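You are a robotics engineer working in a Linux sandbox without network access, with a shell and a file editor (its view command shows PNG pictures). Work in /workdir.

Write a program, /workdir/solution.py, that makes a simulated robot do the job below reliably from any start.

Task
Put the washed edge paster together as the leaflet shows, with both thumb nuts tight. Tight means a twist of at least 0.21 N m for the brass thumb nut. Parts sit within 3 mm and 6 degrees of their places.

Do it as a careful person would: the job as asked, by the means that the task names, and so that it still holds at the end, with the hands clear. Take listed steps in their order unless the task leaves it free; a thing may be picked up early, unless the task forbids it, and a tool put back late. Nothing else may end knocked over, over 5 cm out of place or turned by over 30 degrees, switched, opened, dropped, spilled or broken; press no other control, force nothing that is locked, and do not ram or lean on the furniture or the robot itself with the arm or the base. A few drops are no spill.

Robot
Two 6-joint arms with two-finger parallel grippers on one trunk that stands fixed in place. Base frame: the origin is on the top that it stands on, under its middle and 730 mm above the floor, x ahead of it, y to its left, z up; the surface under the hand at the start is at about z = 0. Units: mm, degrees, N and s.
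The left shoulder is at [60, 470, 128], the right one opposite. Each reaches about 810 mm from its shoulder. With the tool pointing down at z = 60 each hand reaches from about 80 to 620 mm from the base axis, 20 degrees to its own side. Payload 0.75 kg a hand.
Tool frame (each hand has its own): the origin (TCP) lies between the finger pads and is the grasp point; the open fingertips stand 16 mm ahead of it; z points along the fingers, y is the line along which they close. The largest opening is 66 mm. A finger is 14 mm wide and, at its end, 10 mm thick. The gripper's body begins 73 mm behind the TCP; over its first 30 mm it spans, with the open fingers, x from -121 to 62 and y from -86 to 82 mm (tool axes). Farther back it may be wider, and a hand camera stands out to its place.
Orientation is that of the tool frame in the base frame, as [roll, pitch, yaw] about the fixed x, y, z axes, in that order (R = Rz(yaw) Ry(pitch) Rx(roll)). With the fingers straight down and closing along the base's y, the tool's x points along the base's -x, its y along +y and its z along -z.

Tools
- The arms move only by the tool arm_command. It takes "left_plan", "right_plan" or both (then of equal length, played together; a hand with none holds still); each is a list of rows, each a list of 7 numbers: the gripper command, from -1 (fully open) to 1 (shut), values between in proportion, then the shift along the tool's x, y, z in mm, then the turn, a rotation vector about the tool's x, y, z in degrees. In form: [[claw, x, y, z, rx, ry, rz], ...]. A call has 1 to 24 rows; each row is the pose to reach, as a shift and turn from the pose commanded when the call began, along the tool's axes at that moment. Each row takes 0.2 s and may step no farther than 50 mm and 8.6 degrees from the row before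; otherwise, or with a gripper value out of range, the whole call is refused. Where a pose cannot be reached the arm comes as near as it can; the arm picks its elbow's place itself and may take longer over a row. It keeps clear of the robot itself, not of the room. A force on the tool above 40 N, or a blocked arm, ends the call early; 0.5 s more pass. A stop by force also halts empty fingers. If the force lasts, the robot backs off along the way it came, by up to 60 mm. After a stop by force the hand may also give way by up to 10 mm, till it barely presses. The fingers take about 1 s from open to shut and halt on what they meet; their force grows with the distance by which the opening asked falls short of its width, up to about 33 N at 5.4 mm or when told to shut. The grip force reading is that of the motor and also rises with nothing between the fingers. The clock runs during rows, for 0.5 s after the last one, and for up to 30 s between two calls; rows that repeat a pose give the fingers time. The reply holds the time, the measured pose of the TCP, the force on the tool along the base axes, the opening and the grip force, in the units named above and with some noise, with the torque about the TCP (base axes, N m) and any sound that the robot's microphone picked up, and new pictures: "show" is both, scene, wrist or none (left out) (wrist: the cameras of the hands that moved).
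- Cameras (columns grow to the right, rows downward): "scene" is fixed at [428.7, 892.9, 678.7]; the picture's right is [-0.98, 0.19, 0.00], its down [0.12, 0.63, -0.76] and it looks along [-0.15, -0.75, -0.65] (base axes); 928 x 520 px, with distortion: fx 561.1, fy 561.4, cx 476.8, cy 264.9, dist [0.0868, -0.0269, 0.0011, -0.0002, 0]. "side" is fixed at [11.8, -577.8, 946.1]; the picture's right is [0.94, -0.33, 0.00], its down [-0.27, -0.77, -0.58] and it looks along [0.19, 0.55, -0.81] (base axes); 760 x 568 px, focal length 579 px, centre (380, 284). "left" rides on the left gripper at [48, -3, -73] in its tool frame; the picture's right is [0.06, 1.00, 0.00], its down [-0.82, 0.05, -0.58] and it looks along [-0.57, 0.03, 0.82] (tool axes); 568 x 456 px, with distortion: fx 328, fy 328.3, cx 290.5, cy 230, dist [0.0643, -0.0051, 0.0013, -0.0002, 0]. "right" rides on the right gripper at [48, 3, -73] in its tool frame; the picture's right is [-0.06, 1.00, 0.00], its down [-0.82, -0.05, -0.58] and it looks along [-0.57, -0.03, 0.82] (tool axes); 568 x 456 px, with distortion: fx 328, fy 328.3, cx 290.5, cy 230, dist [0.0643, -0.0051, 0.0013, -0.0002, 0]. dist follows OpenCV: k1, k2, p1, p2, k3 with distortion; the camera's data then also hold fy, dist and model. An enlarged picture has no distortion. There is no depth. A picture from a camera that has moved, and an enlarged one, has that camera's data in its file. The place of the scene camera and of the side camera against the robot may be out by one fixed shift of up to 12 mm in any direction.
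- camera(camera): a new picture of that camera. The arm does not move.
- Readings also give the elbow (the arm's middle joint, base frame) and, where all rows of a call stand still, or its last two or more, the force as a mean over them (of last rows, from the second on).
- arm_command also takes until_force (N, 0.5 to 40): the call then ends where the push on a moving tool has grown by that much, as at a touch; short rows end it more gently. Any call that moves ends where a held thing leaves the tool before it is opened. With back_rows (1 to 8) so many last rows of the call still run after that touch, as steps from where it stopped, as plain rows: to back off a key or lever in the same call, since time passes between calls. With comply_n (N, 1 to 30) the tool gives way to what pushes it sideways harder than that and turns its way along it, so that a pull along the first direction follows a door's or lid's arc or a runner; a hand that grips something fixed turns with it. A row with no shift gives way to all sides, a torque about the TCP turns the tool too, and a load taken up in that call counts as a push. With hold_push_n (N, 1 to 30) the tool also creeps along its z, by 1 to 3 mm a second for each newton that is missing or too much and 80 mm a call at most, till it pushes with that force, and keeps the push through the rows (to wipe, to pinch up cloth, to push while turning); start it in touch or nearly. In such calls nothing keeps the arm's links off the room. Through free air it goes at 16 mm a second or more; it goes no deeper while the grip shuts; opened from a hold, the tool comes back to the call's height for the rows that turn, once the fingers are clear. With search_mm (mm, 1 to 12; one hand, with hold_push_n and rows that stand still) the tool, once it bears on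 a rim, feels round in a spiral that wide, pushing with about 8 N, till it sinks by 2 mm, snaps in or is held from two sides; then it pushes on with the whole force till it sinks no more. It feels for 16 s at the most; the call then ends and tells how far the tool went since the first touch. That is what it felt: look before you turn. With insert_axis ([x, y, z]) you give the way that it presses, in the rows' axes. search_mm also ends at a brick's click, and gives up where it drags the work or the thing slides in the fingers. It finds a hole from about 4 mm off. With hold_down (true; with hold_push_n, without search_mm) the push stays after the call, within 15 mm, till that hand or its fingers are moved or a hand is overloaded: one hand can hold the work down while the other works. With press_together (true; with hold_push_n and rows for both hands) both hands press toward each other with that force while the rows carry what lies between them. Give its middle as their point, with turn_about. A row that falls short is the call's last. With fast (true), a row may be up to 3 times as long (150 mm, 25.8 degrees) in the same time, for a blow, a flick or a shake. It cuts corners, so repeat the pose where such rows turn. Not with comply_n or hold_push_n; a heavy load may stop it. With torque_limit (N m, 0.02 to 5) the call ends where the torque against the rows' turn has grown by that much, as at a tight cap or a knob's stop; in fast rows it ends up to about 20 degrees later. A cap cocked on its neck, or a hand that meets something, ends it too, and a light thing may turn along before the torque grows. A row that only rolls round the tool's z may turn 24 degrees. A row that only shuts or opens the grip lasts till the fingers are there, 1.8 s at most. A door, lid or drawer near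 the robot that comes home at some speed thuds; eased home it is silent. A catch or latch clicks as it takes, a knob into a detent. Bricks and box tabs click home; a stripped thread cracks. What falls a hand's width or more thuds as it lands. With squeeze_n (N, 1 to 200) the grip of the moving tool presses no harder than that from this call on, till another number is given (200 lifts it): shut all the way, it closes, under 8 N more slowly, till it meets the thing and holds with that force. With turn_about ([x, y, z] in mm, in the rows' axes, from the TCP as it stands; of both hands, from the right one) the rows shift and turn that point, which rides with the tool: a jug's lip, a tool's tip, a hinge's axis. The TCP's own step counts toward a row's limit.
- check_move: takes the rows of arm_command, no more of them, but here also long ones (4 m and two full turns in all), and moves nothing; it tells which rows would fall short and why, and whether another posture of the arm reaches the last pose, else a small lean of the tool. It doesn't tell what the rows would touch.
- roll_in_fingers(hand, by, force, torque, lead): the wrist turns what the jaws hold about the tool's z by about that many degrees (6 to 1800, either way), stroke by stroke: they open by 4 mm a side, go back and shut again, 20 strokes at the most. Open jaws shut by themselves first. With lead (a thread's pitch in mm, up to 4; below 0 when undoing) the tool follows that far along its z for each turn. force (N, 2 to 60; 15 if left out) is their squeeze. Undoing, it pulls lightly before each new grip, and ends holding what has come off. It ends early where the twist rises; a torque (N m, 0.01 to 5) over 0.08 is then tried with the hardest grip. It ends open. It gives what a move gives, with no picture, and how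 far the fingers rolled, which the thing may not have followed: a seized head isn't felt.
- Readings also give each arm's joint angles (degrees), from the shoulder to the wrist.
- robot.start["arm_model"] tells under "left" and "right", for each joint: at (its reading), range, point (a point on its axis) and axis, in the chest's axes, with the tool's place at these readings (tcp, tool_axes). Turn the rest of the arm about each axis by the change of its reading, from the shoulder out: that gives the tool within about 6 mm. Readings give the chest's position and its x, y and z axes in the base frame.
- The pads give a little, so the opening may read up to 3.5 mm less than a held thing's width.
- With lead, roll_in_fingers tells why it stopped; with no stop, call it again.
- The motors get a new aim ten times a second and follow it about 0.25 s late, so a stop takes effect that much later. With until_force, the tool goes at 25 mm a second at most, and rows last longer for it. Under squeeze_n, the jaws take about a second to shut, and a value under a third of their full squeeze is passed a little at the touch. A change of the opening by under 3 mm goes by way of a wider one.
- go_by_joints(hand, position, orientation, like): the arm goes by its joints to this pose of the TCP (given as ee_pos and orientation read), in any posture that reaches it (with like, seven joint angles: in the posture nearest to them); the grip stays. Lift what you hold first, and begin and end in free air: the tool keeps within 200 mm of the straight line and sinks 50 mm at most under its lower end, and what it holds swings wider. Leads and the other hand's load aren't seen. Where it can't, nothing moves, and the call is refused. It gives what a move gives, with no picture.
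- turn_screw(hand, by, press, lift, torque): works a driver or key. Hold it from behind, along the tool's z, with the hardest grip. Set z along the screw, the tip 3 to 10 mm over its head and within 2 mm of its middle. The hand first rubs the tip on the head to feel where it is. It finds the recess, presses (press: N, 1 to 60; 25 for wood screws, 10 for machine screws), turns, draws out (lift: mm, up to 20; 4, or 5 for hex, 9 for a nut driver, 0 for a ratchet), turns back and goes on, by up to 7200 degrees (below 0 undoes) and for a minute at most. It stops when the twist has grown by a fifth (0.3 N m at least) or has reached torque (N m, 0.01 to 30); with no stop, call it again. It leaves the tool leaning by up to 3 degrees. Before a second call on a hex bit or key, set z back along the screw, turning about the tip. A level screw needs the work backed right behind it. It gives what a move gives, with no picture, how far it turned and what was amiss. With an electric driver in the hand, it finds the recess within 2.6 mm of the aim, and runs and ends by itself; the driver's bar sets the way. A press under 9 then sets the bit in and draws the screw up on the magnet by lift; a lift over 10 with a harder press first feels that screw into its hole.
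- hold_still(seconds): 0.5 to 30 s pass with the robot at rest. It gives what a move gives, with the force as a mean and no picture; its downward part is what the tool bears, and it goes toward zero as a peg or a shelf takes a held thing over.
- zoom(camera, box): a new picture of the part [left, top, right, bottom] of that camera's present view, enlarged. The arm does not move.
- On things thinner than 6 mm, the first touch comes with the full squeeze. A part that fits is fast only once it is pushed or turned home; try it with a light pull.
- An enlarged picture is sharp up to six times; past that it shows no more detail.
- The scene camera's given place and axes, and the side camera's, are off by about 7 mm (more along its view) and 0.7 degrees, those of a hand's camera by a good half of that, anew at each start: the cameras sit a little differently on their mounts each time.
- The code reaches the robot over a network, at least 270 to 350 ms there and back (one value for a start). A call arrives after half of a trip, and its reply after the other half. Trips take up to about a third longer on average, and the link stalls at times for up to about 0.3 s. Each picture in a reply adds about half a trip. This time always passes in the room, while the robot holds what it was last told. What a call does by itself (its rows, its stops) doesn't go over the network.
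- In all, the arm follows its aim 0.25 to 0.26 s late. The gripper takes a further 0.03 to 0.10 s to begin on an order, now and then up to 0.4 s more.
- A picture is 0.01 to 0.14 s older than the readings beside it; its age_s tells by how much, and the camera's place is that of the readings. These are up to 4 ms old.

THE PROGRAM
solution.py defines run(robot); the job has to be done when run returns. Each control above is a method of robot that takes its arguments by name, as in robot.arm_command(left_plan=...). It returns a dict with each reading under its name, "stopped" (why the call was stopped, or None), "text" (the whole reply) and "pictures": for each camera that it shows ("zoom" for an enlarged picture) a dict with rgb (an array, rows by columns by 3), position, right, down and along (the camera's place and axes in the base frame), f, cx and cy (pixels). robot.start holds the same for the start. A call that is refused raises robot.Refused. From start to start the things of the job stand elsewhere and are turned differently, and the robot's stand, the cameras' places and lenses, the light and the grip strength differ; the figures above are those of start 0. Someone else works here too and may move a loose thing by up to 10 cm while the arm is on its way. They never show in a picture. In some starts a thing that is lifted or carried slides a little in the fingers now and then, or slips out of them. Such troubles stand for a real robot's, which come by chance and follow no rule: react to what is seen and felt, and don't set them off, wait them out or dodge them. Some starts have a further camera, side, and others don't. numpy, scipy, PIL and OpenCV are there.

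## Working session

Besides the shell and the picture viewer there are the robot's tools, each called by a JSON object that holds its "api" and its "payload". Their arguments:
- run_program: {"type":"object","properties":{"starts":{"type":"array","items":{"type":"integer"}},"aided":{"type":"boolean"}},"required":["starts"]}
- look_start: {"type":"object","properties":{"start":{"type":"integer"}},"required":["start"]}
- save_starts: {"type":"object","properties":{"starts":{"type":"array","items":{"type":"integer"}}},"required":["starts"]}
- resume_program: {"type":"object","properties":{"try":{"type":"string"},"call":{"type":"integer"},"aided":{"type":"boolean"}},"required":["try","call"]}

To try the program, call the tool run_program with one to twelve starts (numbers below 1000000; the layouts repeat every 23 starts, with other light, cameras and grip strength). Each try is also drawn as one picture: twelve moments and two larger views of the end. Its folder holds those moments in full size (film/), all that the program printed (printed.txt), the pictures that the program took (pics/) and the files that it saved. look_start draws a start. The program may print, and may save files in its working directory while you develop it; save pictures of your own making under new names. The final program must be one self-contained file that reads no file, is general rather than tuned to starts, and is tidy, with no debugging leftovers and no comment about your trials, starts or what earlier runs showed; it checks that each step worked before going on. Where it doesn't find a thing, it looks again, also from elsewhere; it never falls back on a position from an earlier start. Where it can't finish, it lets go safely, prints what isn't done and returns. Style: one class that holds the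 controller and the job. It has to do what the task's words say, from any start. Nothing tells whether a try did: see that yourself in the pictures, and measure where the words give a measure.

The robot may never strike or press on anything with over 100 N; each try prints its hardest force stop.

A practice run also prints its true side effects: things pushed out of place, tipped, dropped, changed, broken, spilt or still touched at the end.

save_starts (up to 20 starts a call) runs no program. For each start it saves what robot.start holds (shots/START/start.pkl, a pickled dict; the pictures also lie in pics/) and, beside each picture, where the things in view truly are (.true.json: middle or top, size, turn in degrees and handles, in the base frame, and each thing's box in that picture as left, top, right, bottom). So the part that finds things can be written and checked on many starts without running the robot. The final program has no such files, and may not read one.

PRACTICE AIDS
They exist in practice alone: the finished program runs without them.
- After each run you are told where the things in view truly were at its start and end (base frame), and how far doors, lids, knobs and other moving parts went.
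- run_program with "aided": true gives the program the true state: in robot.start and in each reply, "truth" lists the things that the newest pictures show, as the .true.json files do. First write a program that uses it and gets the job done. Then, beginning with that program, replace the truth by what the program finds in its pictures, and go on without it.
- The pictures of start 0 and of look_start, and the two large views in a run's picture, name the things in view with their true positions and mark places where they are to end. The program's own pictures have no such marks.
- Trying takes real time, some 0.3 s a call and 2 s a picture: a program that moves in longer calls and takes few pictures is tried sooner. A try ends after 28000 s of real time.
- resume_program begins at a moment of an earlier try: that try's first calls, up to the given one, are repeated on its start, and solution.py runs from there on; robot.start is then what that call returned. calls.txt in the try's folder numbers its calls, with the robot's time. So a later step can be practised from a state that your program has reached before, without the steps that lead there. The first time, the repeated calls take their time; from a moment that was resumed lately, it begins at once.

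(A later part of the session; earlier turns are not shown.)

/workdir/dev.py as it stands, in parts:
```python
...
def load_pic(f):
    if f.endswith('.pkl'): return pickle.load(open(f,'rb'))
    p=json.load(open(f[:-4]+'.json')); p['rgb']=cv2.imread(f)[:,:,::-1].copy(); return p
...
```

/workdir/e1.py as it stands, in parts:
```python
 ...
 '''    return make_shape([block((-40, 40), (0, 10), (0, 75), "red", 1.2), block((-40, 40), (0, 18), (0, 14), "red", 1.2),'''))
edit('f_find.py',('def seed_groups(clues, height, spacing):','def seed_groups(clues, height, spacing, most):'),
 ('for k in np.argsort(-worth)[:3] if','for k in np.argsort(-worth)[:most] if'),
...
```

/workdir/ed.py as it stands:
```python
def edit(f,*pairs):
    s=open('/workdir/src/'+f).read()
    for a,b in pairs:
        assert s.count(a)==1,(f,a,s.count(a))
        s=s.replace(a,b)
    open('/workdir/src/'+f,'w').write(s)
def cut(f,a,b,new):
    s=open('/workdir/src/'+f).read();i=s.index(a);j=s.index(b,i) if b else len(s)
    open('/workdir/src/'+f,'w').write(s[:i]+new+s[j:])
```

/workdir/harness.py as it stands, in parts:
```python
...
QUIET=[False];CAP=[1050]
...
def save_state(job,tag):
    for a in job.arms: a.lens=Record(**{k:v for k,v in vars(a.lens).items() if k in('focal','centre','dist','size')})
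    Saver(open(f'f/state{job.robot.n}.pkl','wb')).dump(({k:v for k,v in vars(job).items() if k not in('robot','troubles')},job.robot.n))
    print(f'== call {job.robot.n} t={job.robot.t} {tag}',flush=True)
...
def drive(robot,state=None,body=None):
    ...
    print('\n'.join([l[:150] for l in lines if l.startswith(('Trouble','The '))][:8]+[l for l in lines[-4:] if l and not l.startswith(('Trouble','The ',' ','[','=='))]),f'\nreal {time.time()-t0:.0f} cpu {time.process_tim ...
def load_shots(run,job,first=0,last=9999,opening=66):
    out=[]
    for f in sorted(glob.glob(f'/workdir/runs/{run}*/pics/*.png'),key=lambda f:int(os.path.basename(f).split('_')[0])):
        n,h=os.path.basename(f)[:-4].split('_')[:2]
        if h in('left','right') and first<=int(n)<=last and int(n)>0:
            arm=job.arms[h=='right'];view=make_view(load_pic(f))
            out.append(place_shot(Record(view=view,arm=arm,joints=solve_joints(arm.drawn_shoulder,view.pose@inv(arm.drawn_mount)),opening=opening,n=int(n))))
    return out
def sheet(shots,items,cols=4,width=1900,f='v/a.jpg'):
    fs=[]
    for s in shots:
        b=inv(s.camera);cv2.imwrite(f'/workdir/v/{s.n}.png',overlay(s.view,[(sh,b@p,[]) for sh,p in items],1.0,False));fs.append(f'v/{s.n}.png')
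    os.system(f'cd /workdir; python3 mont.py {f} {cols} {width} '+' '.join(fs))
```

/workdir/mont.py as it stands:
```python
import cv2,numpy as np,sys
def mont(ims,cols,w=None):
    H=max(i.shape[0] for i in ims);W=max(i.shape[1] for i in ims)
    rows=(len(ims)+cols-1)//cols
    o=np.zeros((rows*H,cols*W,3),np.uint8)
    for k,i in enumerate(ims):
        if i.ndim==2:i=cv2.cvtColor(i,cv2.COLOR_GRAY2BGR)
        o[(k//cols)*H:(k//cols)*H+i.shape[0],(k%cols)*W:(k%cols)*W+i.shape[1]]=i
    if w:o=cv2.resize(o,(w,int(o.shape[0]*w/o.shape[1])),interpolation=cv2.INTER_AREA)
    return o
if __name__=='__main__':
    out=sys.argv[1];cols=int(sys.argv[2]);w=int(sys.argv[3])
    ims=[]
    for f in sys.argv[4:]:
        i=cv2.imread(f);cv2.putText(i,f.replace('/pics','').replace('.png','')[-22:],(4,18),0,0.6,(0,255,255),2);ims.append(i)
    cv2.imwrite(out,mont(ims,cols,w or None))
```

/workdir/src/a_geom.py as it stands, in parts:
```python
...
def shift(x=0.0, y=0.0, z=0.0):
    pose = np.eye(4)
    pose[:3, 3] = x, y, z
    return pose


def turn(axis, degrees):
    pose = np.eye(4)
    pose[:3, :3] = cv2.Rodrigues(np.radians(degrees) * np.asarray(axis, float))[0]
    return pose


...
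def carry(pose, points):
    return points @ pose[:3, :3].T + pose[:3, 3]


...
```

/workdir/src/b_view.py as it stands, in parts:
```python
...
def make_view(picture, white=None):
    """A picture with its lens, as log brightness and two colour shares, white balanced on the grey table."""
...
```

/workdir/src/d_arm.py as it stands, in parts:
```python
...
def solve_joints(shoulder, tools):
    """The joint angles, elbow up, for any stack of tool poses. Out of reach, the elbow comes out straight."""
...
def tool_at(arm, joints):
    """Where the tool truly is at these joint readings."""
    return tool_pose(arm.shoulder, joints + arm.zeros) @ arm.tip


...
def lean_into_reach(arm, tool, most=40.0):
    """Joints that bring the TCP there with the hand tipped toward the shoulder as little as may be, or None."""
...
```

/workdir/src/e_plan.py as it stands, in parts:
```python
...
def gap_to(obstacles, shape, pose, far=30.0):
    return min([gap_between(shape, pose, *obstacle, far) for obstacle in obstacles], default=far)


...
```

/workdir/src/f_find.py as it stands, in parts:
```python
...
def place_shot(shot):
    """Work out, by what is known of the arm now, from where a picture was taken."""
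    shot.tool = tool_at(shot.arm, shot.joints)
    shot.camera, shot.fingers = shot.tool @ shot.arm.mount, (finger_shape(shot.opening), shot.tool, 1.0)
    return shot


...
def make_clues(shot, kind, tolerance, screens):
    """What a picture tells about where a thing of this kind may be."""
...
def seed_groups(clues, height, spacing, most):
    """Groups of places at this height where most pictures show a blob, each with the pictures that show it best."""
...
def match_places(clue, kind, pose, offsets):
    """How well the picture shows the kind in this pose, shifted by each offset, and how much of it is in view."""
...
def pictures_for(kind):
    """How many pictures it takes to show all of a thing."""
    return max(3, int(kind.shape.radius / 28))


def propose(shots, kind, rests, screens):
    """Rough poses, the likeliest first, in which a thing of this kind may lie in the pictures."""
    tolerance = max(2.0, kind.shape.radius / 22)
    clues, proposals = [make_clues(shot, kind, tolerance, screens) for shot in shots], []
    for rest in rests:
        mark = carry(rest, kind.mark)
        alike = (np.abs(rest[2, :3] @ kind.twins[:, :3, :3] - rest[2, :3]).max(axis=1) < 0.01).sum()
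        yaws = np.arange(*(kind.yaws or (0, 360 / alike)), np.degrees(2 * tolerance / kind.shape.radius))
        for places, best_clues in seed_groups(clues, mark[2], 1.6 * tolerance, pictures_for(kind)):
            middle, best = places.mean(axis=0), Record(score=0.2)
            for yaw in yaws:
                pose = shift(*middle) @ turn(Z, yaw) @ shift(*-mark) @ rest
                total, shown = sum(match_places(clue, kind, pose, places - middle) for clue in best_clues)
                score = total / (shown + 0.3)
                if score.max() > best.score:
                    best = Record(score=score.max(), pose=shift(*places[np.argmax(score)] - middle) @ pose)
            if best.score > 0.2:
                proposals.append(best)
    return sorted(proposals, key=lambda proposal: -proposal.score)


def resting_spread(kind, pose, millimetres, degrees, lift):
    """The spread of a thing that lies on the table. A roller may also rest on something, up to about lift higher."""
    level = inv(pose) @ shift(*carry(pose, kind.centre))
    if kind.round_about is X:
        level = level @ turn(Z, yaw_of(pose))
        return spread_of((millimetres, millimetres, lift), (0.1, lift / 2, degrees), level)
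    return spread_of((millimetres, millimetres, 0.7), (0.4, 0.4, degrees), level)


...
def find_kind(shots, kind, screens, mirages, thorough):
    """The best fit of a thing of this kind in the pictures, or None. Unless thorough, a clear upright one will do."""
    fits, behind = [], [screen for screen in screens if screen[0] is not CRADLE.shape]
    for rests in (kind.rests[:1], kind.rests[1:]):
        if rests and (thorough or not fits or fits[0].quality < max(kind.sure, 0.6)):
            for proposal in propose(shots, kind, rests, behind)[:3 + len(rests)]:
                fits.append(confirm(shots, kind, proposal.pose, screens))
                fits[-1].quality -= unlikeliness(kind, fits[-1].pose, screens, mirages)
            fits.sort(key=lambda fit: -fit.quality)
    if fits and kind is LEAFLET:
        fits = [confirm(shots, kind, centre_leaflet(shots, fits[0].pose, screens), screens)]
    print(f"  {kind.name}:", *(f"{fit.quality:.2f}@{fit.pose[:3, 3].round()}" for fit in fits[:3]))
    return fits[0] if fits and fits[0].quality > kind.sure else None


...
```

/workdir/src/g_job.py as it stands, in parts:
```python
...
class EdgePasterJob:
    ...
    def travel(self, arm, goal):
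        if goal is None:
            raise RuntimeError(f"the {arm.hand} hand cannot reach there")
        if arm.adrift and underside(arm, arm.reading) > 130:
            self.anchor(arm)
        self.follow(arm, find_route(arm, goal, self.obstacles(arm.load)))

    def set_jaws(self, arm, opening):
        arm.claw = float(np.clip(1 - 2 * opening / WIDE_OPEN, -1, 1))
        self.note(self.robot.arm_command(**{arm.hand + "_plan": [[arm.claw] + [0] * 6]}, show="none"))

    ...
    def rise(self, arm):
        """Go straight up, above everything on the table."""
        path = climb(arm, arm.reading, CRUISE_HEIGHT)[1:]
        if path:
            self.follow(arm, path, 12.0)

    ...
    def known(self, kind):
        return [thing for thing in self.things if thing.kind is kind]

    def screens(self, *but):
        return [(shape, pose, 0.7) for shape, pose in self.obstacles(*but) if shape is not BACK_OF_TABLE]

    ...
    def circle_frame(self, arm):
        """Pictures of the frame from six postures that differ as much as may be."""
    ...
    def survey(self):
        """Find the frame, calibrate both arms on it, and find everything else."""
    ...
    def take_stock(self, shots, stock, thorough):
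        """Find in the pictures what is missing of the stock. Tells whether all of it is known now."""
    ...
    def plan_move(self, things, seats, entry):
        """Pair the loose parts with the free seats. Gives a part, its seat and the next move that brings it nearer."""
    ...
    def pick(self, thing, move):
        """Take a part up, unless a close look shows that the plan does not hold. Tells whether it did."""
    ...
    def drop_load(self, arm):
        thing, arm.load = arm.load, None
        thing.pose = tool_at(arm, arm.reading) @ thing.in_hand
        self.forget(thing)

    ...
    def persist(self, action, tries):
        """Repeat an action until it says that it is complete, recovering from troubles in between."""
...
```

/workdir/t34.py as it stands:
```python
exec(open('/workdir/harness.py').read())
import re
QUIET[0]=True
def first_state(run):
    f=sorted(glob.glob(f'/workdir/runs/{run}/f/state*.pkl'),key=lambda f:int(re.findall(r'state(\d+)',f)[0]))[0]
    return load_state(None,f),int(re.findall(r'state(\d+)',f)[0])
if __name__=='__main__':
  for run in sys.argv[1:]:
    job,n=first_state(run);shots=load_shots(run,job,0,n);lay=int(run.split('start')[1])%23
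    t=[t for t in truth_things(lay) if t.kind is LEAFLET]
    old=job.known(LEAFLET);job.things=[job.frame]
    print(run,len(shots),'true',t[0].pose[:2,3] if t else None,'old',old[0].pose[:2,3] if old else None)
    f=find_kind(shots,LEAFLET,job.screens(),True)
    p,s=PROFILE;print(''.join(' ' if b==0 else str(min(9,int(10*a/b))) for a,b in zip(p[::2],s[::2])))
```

View /workdir/runs/036_start85/film.png

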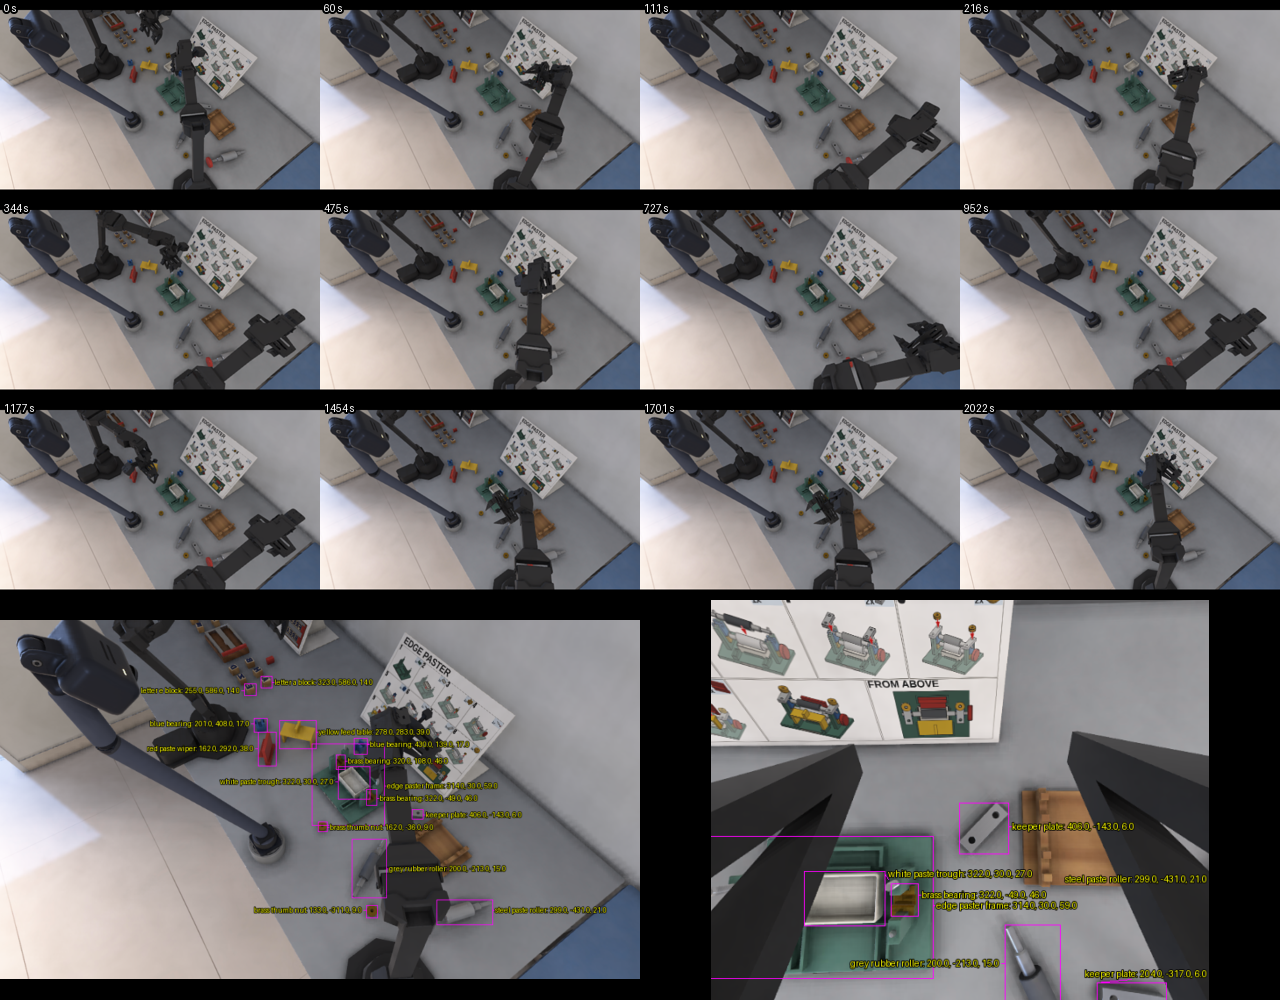

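```bash
cd /workdir; cat > solution.py <<'EOF'
exec(open('/workdir/harness.py').read())
def body(job):
    job.survey();save_state(job,'surveyed')
def run(robot): drive(robot,body=body)
EOF
```

```text
(no output)
```

{"api": "run_program", "payload": {"starts": [85], "aided": true}}

```text
start 85: the program ran to its end; ended at 118 s after 50 calls; force stops 0; side effects: none; picture: runs/037_start85/film.png
truly, at the start (base frame, mm): edge paster frame middle [314.0, 30.0, 59.0], turned -89.0 degrees; white paste trough middle [420.0, 227.0, 13.0], turned 7.0 degrees; brass bearing middle [457.0, 319.0, 12.0], turned -19.0 degrees; blue bearing middle [430.0, 139.0, 17.0], turned 103.0 degrees; keeper plate middle [406.0, -143.0, 6.0], turned 46.0 degrees; brass bearing middle [376.0, 446.0, 12.0], turned -7.0 degrees; blue bearing middle [201.0, 408.0, 17.0], turned -108.0 degrees; keeper plate middle [204.0, -317.0, 6.0], turned -6.0 degrees; steel paste roller middle [299.0, -431.0, 21.0], turned 163.0 degrees; grey rubber roller middle [200.0, -213.0, 15.0], turned -154.0 degrees; red paste wiper middle [162.0, 292.0, 38.0], turned -131.0 degrees; yellow feed table middle [278.0, 283.0, 39.0], turned 131.0 degrees; brass thumb nut middle [162.0, -36.0, 9.0], turned 74.0 degrees; brass thumb nut middle [133.0, -311.0, 9.0], turned 62.0 degrees; roller cradle middle [395.0, -270.0, 18.0], turned -90.0 degrees; leaflet middle [617.0, 48.0, 133.0], turned -89.0 degrees
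truly, at the end (base frame, mm): edge paster frame middle [314.0, 30.0, 59.0], turned -89.0 degrees; white paste trough middle [420.0, 227.0, 13.0], turned 7.0 degrees; brass bearing middle [457.0, 319.0, 12.0], turned -19.0 degrees; blue bearing middle [430.0, 139.0, 17.0], turned 103.0 degrees; keeper plate middle [406.0, -143.0, 6.0], turned 46.0 degrees; brass bearing middle [376.0, 446.0, 12.0], turned -7.0 degrees; blue bearing middle [201.0, 408.0, 17.0], turned -108.0 degrees; keeper plate middle [204.0, -317.0, 6.0], turned -6.0 degrees; steel paste roller middle [299.0, -431.0, 21.0], turned 163.0 degrees; grey rubber roller middle [200.0, -213.0, 15.0], turned -154.0 degrees; red paste wiper middle [162.0, 292.0, 38.0], turned -131.0 degrees; yellow feed table middle [278.0, 283.0, 39.0], turned 131.0 degrees; brass thumb nut middle [162.0, -36.0, 9.0], turned 74.0 degrees; brass thumb nut middle [133.0, -311.0, 9.0], turned 62.0 degrees; letter e block middle [255.0, 586.0, 14.0], turned -96.0 degrees; letter a block middle [323.0, 586.0, 14.0], turned -90.0 degrees
 
real 115 cpu 50 calls 50
```

```bash
cd /workdir; export OMP_NUM_THREADS=1 OPENBLAS_NUM_THREADS=1; sed 's/\[[0-9]*\]//g' runs/037_start85/log.txt | sed -n 17,40p | cut -c1-170; sed 's/\[[0-9]*\]//g' runs/036_start85/log.txt | sed -n 1,17p | cut -c1-170;  python3 - <<'EOF'
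exec(open('/workdir/t34.py').read().split("if __name__")[0])
job,n=first_state('037_start85');shots=load_shots('037_start85',job,0,n)
sheet([s for s in shots if s.arm.hand=='right'],[(t.kind.shape,t.pose) for t in job.things if t.kind in(STEEL_ROLLER,RUBBER_ROLLER)],4,1900)
EOF
```

```text
right errors 1.5 [316.11  29.12] -89.54153245424938
  leaflet: 1.00@[620.  47.   1.]
  cradle: 0.61@[ 396. -270.    0.]
  feed table: 0.80@[281. 282.   1.]
  wiper: 0.91@[166. 292.   1.]
  steel roller: 0.70@[ 309. -434.   21.]
  blue bearing: 0.82@[434. 139.  -0.] 0.68@[206. 407.   0.]
  blue bearing: 0.68@[206. 407.   0.]
  thumb nut: 0.89@[ 134. -310.    1.] 0.86@[164. -35.   0.] 0.72@[ 137. -303.    6.]
  thumb nut: 0.86@[164. -35.   0.] 0.50@[156. -35.   6.] 0.48@[163. -35.  18.]
  brass bearing: 0.77@[461. 318.   1.] 0.69@[381. 445.  -0.]
  brass bearing: 0.69@[381. 445.  -0.]
  trough: 0.77@[423. 225.   1.] 0.32@[275. 619.   0.] 0.20@[ 205. -197.   -0.]
  rubber roller: 0.75@[ 202. -214.   15.] 0.32@[ 406. -142.    2.] 0.27@[294. 645.  19.]
  keeper plate: 0.90@[ 408. -144.   -0.] 0.82@[ 204. -316.    0.] 0.17@[ 242. -412.    0.]
  keeper plate: 0.82@[ 204. -316.    0.] 0.30@[259. 646.   0.] 0.17@[ 242. -412.    0.]
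== call 50 t=117.0 surveyed
frame: [np.float32(0.78), np.float32(0.37)]
fingers: 0.97 [ 0.9  0.2 -4.3  0.1 -0.1 -0. ]
left calibration: 0.78 [-4.5  3.4 -6.4 -2.8 -0.2  1. ]
left calibration: 0.85 [ 3.7 -0.1  4.5 -0.4 -1.1 -0.5]
left calibration: 0.82 [ 2.8  2.4  1.7 -0.  -0.4 -0. ]
left calibration: 0.81 [-2.  -1.9 -1.6 -0.   0.3  0.2]
left calibration: 0.82 [ 0.1  0.3  0.  -0.  -0.1 -0. ]
left calibration: 0.78 [-0.1  0.7  0.3  0.   0.  -0.3]
left errors 1.8 [326.79  36.98] -88.19519871846028
fingers: 0.96 [ 4.4 -0.2 -7.6 -0.2 -0.1 -0.2]
right calibration: 0.70 [-0.2 -9.5  4.   0.6  1.4 -1.7]
right calibration: 0.72 [0.3 1.2 0.3 0.2 0.5 0.4]
right calibration: 0.67 [ 0.7  0.3 -1.2 -0.1  0.2  0. ]
right calibration: 0.79 [-0.1  0.   0.3 -0.   0.   0.1]
right calibration: 0.78 [ 0.1 -0.2  0.2 -0.2 -0.  -0. ]
right calibration: 0.77 [ 0.1 -0.   0.2 -0.1  0.   0.1]
right errors 1.4 [316.08  29.05] -89.53649232868048
```

View /workdir/v/a.jpg

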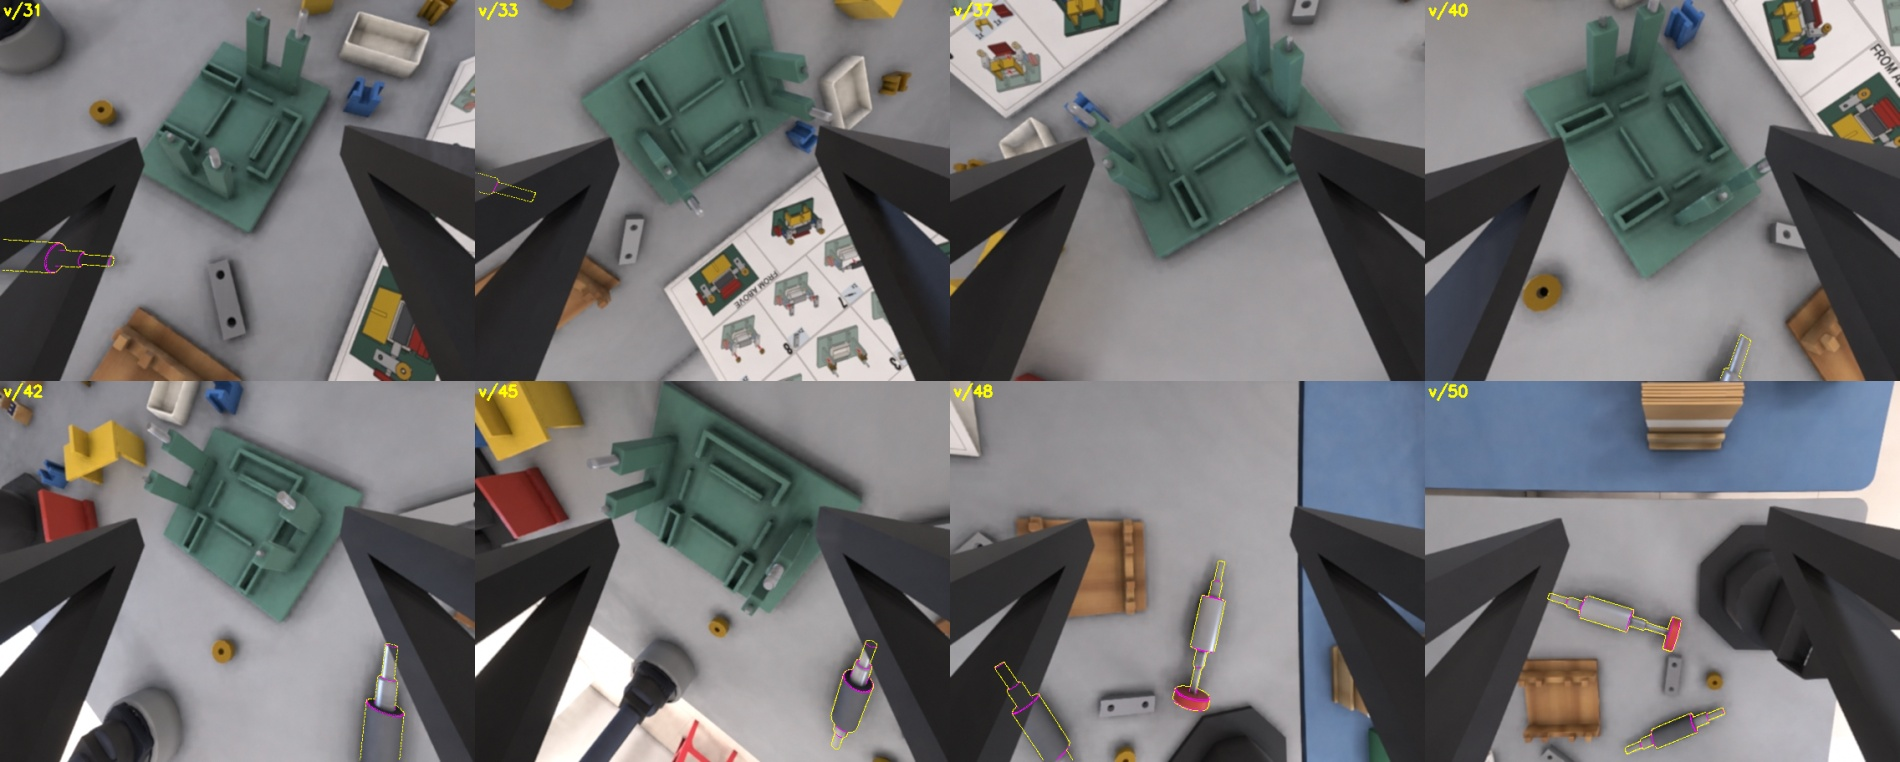

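```bash
cd /workdir; cat > p2.py <<'EOF'
from ed import *
cut('f_find.py','def propose(','def resting_spread(','''def distinct(proposals, kind, screens, count):
    """The best few of these proposals that are unlike each other and do not lie in something else."""
    chosen, others = [], [screen[:2] for screen in screens]
    for proposal in sorted(proposals, key=lambda proposal: -proposal.score):
        twins = np.moveaxis((proposal.pose @ kind.twins)[:, :3] @ np.c_[kind.shape.corners, np.ones(len(kind.shape.corners))].T, 1, 2)
        if (len(chosen) < count and all(np.linalg.norm(twins - carry(other.pose, kind.shape.corners), axis=2).max(axis=1).min()
                                        > 0.5 * kind.shape.radius for other in chosen)
                and gap_to(others, kind.shape, proposal.pose) > -8):
            chosen.append(proposal)
    return chosen


def best_place(clues, kind, pose, offsets):
    total, shown = sum(match_places(clue, kind, pose, offsets) for clue in clues)
    score = total / (shown + 0.3)
    return Record(score=score.max(), pose=shift(*offsets[np.argmax(score)]) @ pose)


def propose(shots, kind, rests, screens):
    """Rough poses, the likeliest first, in which a thing of this kind may lie on the table."""
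    tolerance = max(2.0, kind.shape.radius / 22)
    clues, proposals = [make_clues(shot, kind, tolerance, screens) for shot in shots], []
    for rest in rests:
        mark = carry(rest, kind.mark)
        alike = (np.abs(rest[2, :3] @ kind.twins[:, :3, :3] - rest[2, :3]).max(axis=1) < 0.01).sum()
        yaws = np.arange(*(kind.yaws or (0, 360 / alike)), np.degrees(2 * tolerance / kind.shape.radius))
        for places, best_clues in seed_groups(clues, mark[2], 1.6 * tolerance, pictures_for(kind)):
            middle = places.mean(axis=0)
            found = [best_place(best_clues, kind, shift(*middle) @ turn(Z, yaw) @ shift(*-mark) @ rest, places - middle)
                     for yaw in yaws]
            for rank, proposal in enumerate(distinct([one for one in found if one.score > 0.2], kind, screens, 3)):
                proposals.append(Record(score=proposal.score * 0.8 ** rank, pose=proposal.pose))
    return sorted(proposals, key=lambda proposal: -proposal.score)


''')
edit('f_find.py',('[:3 + len(rests)]:','[:4 + len(rests)]:'))
EOF
python3 p2.py; cat > t47.py <<'EOF'
exec(open('/workdir/t34.py').read().split("if __name__")[0])
job,n=first_state('037_start85');shots=load_shots('037_start85',job,0,n)
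job.things=[job.frame];t0=time.time();job.take_stock(shots,STOCK,False);print(time.time()-t0)
job.things=[t for t in job.things if t.kind not in (STEEL_ROLLER,RUBBER_ROLLER,KEEPER)]
find_kind(shots,RUBBER_ROLLER,job.screens(),[],False)
EOF
export OMP_NUM_THREADS=1 OPENBLAS_NUM_THREADS=1; python3 t47.py
cat > e4.py <<'EOF'
exec(open('/workdir/harness.py').read())
QUIET[0]=True
PLANS=[(0,[TROUGH,BRASS_BEARING,BLUE_BEARING]),(2,[STEEL_ROLLER,BLUE_BEARING]),(1,[BRASS_BEARING,BLUE_BEARING,KEEPER]),(4,[RUBBER_ROLLER,NUT,WIPER]),
       (5,[KEEPER,NUT,WIPER]),(5,[KEEPER,FEED_TABLE]),(6,[NUT,WIPER,NUT]),(3,[BLUE_BEARING,RUBBER_ROLLER,FEED_TABLE])]
def body(job):
    for k in range(99):
        try: os.close(os.open(f'/workdir/lock/e4_{k}',os.O_CREAT|os.O_EXCL));break
        except FileExistsError: pass
    stage,kinds=PLANS[k%8];rng=np.random.default_rng(k)
    job.survey()
    for step in STEPS[:stage]: job.persist(functools.partial(job.advance,*step),12)
    for kind in kinds:
        _,seats,entry=[s for s in STEPS if s[0] is kind][0]
        things=[t for t in job.known(kind) if not t.seat]
        if not things: continue
        th,seat,move=job.plan_move(things,seats,entry)
        if move is None or not job.pick(th,move): continue
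        arm=move.arm;job.rise(arm)
        at=carry(job.frame.pose,np.array([rng.uniform(-65,65),rng.uniform(-60,60),0]))
        tool=shift(*(at-tool_at(arm,arm.reading)[:3,3])*(1,1,0))@tool_at(arm,arm.reading)
        job.travel(arm,lean_into_reach(arm,tool))
        job.set_jaws(arm,66);job.drop_load(arm);job.robot.hold_still(seconds=1)
        first=job.robot.n+1;job.circle_frame(arm)
        save_state(job,'dropped');print('The case',repr(kind.name),first,job.robot.n)
def run(robot): drive(robot,body=body)
EOF
cp e4.py solution.py; rm -f lock/*
```

```text
  leaflet: 1.00@[620.  47.   1.]
  cradle: 0.61@[ 396. -270.    0.] 0.30@[ 383. -257.    0.] 0.14@[ 401. -281.    0.]
  feed table: 0.86@[281. 283.   0.] 0.45@[281. 283.   1.] 0.25@[295. 288.   0.]
  wiper: 0.94@[165. 293.   1.] 0.67@[179. 281.   0.] 0.38@[162. 299.   0.]
  steel roller: 0.69@[ 309. -434.   22.] 0.28@[ 107. -365.   34.] 0.17@[ 295. -462.   24.]
  blue bearing: 0.82@[434. 139.  -0.] 0.64@[204. 410.   0.] 0.64@[205. 409.   0.]
  blue bearing: 0.64@[204. 410.   0.] 0.64@[205. 409.   0.] 0.26@[202. 417.   0.]
  thumb nut: 0.86@[164. -35.   0.] 0.83@[ 134. -310.    1.] 0.77@[ 126. -312.    7.]
  thumb nut: 0.83@[ 134. -310.    1.] 0.77@[ 126. -312.    7.] 0.72@[ 131. -302.    6.]
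  brass bearing: 0.71@[461. 319.   0.] 0.70@[461. 319.   0.] 0.36@[462. 320.   0.]
  brass bearing:
  trough: 0.88@[424. 227.   0.] 0.38@[422. 215.   0.] 0.33@[423. 233.   0.]
  rubber roller: 0.75@[ 202. -214.   15.] 0.32@[ 406. -142.    2.] 0.27@[ 102. -597.    4.]
  keeper plate: 0.90@[ 408. -144.   -0.] 0.85@[ 204. -316.    0.] 0.54@[ 410. -142.   -0.]
  keeper plate: 0.85@[ 204. -316.    0.] 0.22@[ 236. -410.   -0.]
37.33720254898071
  rubber roller: 0.75@[ 202. -214.   15.] 0.66@[ 309. -434.   23.] 0.32@[ 406. -142.    2.]
```

```bash
cd /workdir; ls runs/037_start85/pics; grep -c camera runs/037_start85/calls.txt; grep camera runs/037_start85/calls.txt | cut -c1-60 | head -20
```

```text
000_left.json
000_left.png
000_right.json
000_right.png
000_scene.json
000_scene.png
000_side.json
000_side.png
006_left.json
006_left.png
009_left.json
009_left.png
011_left.json
011_left.png
014_left.json
014_left.png
020_left.json
020_left.png
022_left.json
022_left.png
025_left.json
025_left.png
031_right.json
031_right.png
033_right.json
033_right.png
037_right.json
037_right.png
040_right.json
040_right.png
042_right.json
042_right.png
045_right.json
045_right.png
048_right.json
048_right.png
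050_right.json
050_right.png
053_right.json
053_right.png
055_right.json
055_right.png
061_left.json
061_left.png
063_left.json
063_left.png
066_left.json
066_left.png
20
5 10.3 s camera
7 15.0 s camera
9 18.0 s camera
11 23.2 s camera
15 35.4 s camera
17 38.5 s camera
19 42.1 s camera
23 57.3 s camera
25 60.9 s camera
28 68.9 s camera
30 73.4 s camera
32 76.9 s camera
34 79.9 s camera
36 86.3 s camera
38 91.0 s camera
40 94.0 s camera
42 98.6 s camera
46 110.4 s camera
48 114.2 s camera
50 117.3 s camera
```

```bash
cd /workdir; python3 - <<'EOF'
s=open('harness.py').read()
i=s.index('def load_shots');j=s.index('def sheet')
s=s[:i]+'''def load_shots(run,job,first=0,last=9999,opening=66):
    out=[];d=glob.glob(f'/workdir/runs/{run}*')[0]
    calls=[int(l.split()[0]) for l in open(d+'/calls.txt') if l.split()[-1]=='camera']
    files=sorted([f for f in glob.glob(d+'/pics/*.png') if not os.path.basename(f).startswith('000')],key=lambda f:int(os.path.basename(f).split('_')[0]))
    for n,f in zip(calls[-len(files):],files):
        h=os.path.basename(f)[:-4].split('_')[1]
        if first<=n<=last:
            arm=job.arms[h=='right'];view=make_view(load_pic(f))
            out.append(place_shot(Record(view=view,arm=arm,joints=solve_joints(arm.drawn_shoulder,view.pose@inv(arm.drawn_mount)),opening=opening,n=n)))
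    return out
'''+s[j:]
open('harness.py','w').write(s)
EOF
export OMP_NUM_THREADS=1 OPENBLAS_NUM_THREADS=1; python3 t47.py
```

```text
  leaflet: 1.00@[620.  47.   1.]
  cradle: 0.61@[ 396. -270.    0.] 0.30@[ 383. -257.    0.] 0.14@[ 401. -281.    0.]
  feed table: 0.80@[281. 282.   1.] 0.45@[281. 282.   1.] 0.25@[285. 319.   0.]
  wiper: 0.91@[166. 292.   1.] 0.56@[179. 281.   0.] 0.28@[170. 290.   0.]
  steel roller: 0.70@[ 309. -434.   21.] 0.28@[ 108. -364.   28.] 0.20@[ 297. -460.   22.]
  blue bearing: 0.82@[434. 139.  -0.] 0.68@[206. 407.   0.] 0.25@[436. 145.  -0.]
  blue bearing: 0.68@[206. 407.   0.]
  thumb nut: 0.89@[ 134. -310.    1.] 0.86@[164. -35.   0.] 0.76@[ 129. -304.    6.]
  thumb nut: 0.86@[164. -35.   0.] 0.58@[158. -41.   5.] 0.50@[156. -35.   6.]
  brass bearing: 0.77@[461. 318.   1.] 0.69@[381. 445.  -0.]
  brass bearing: 0.69@[381. 445.  -0.]
  trough: 0.77@[423. 225.   1.] 0.40@[422. 233.   0.] 0.32@[275. 619.   0.]
  rubber roller: 0.75@[ 202. -214.   15.] 0.32@[ 406. -142.    2.] 0.27@[294. 645.  19.]
  keeper plate: 0.90@[ 408. -144.   -0.] 0.82@[ 204. -316.    0.] 0.54@[ 410. -142.   -0.]
  keeper plate: 0.82@[ 204. -316.    0.] 0.30@[259. 646.   0.] 0.17@[ 242. -412.    0.]
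51.98803949356079
  rubber roller: 0.75@[ 202. -214.   15.] 0.63@[ 308. -434.   23.] 0.32@[ 406. -142.    2.]
```

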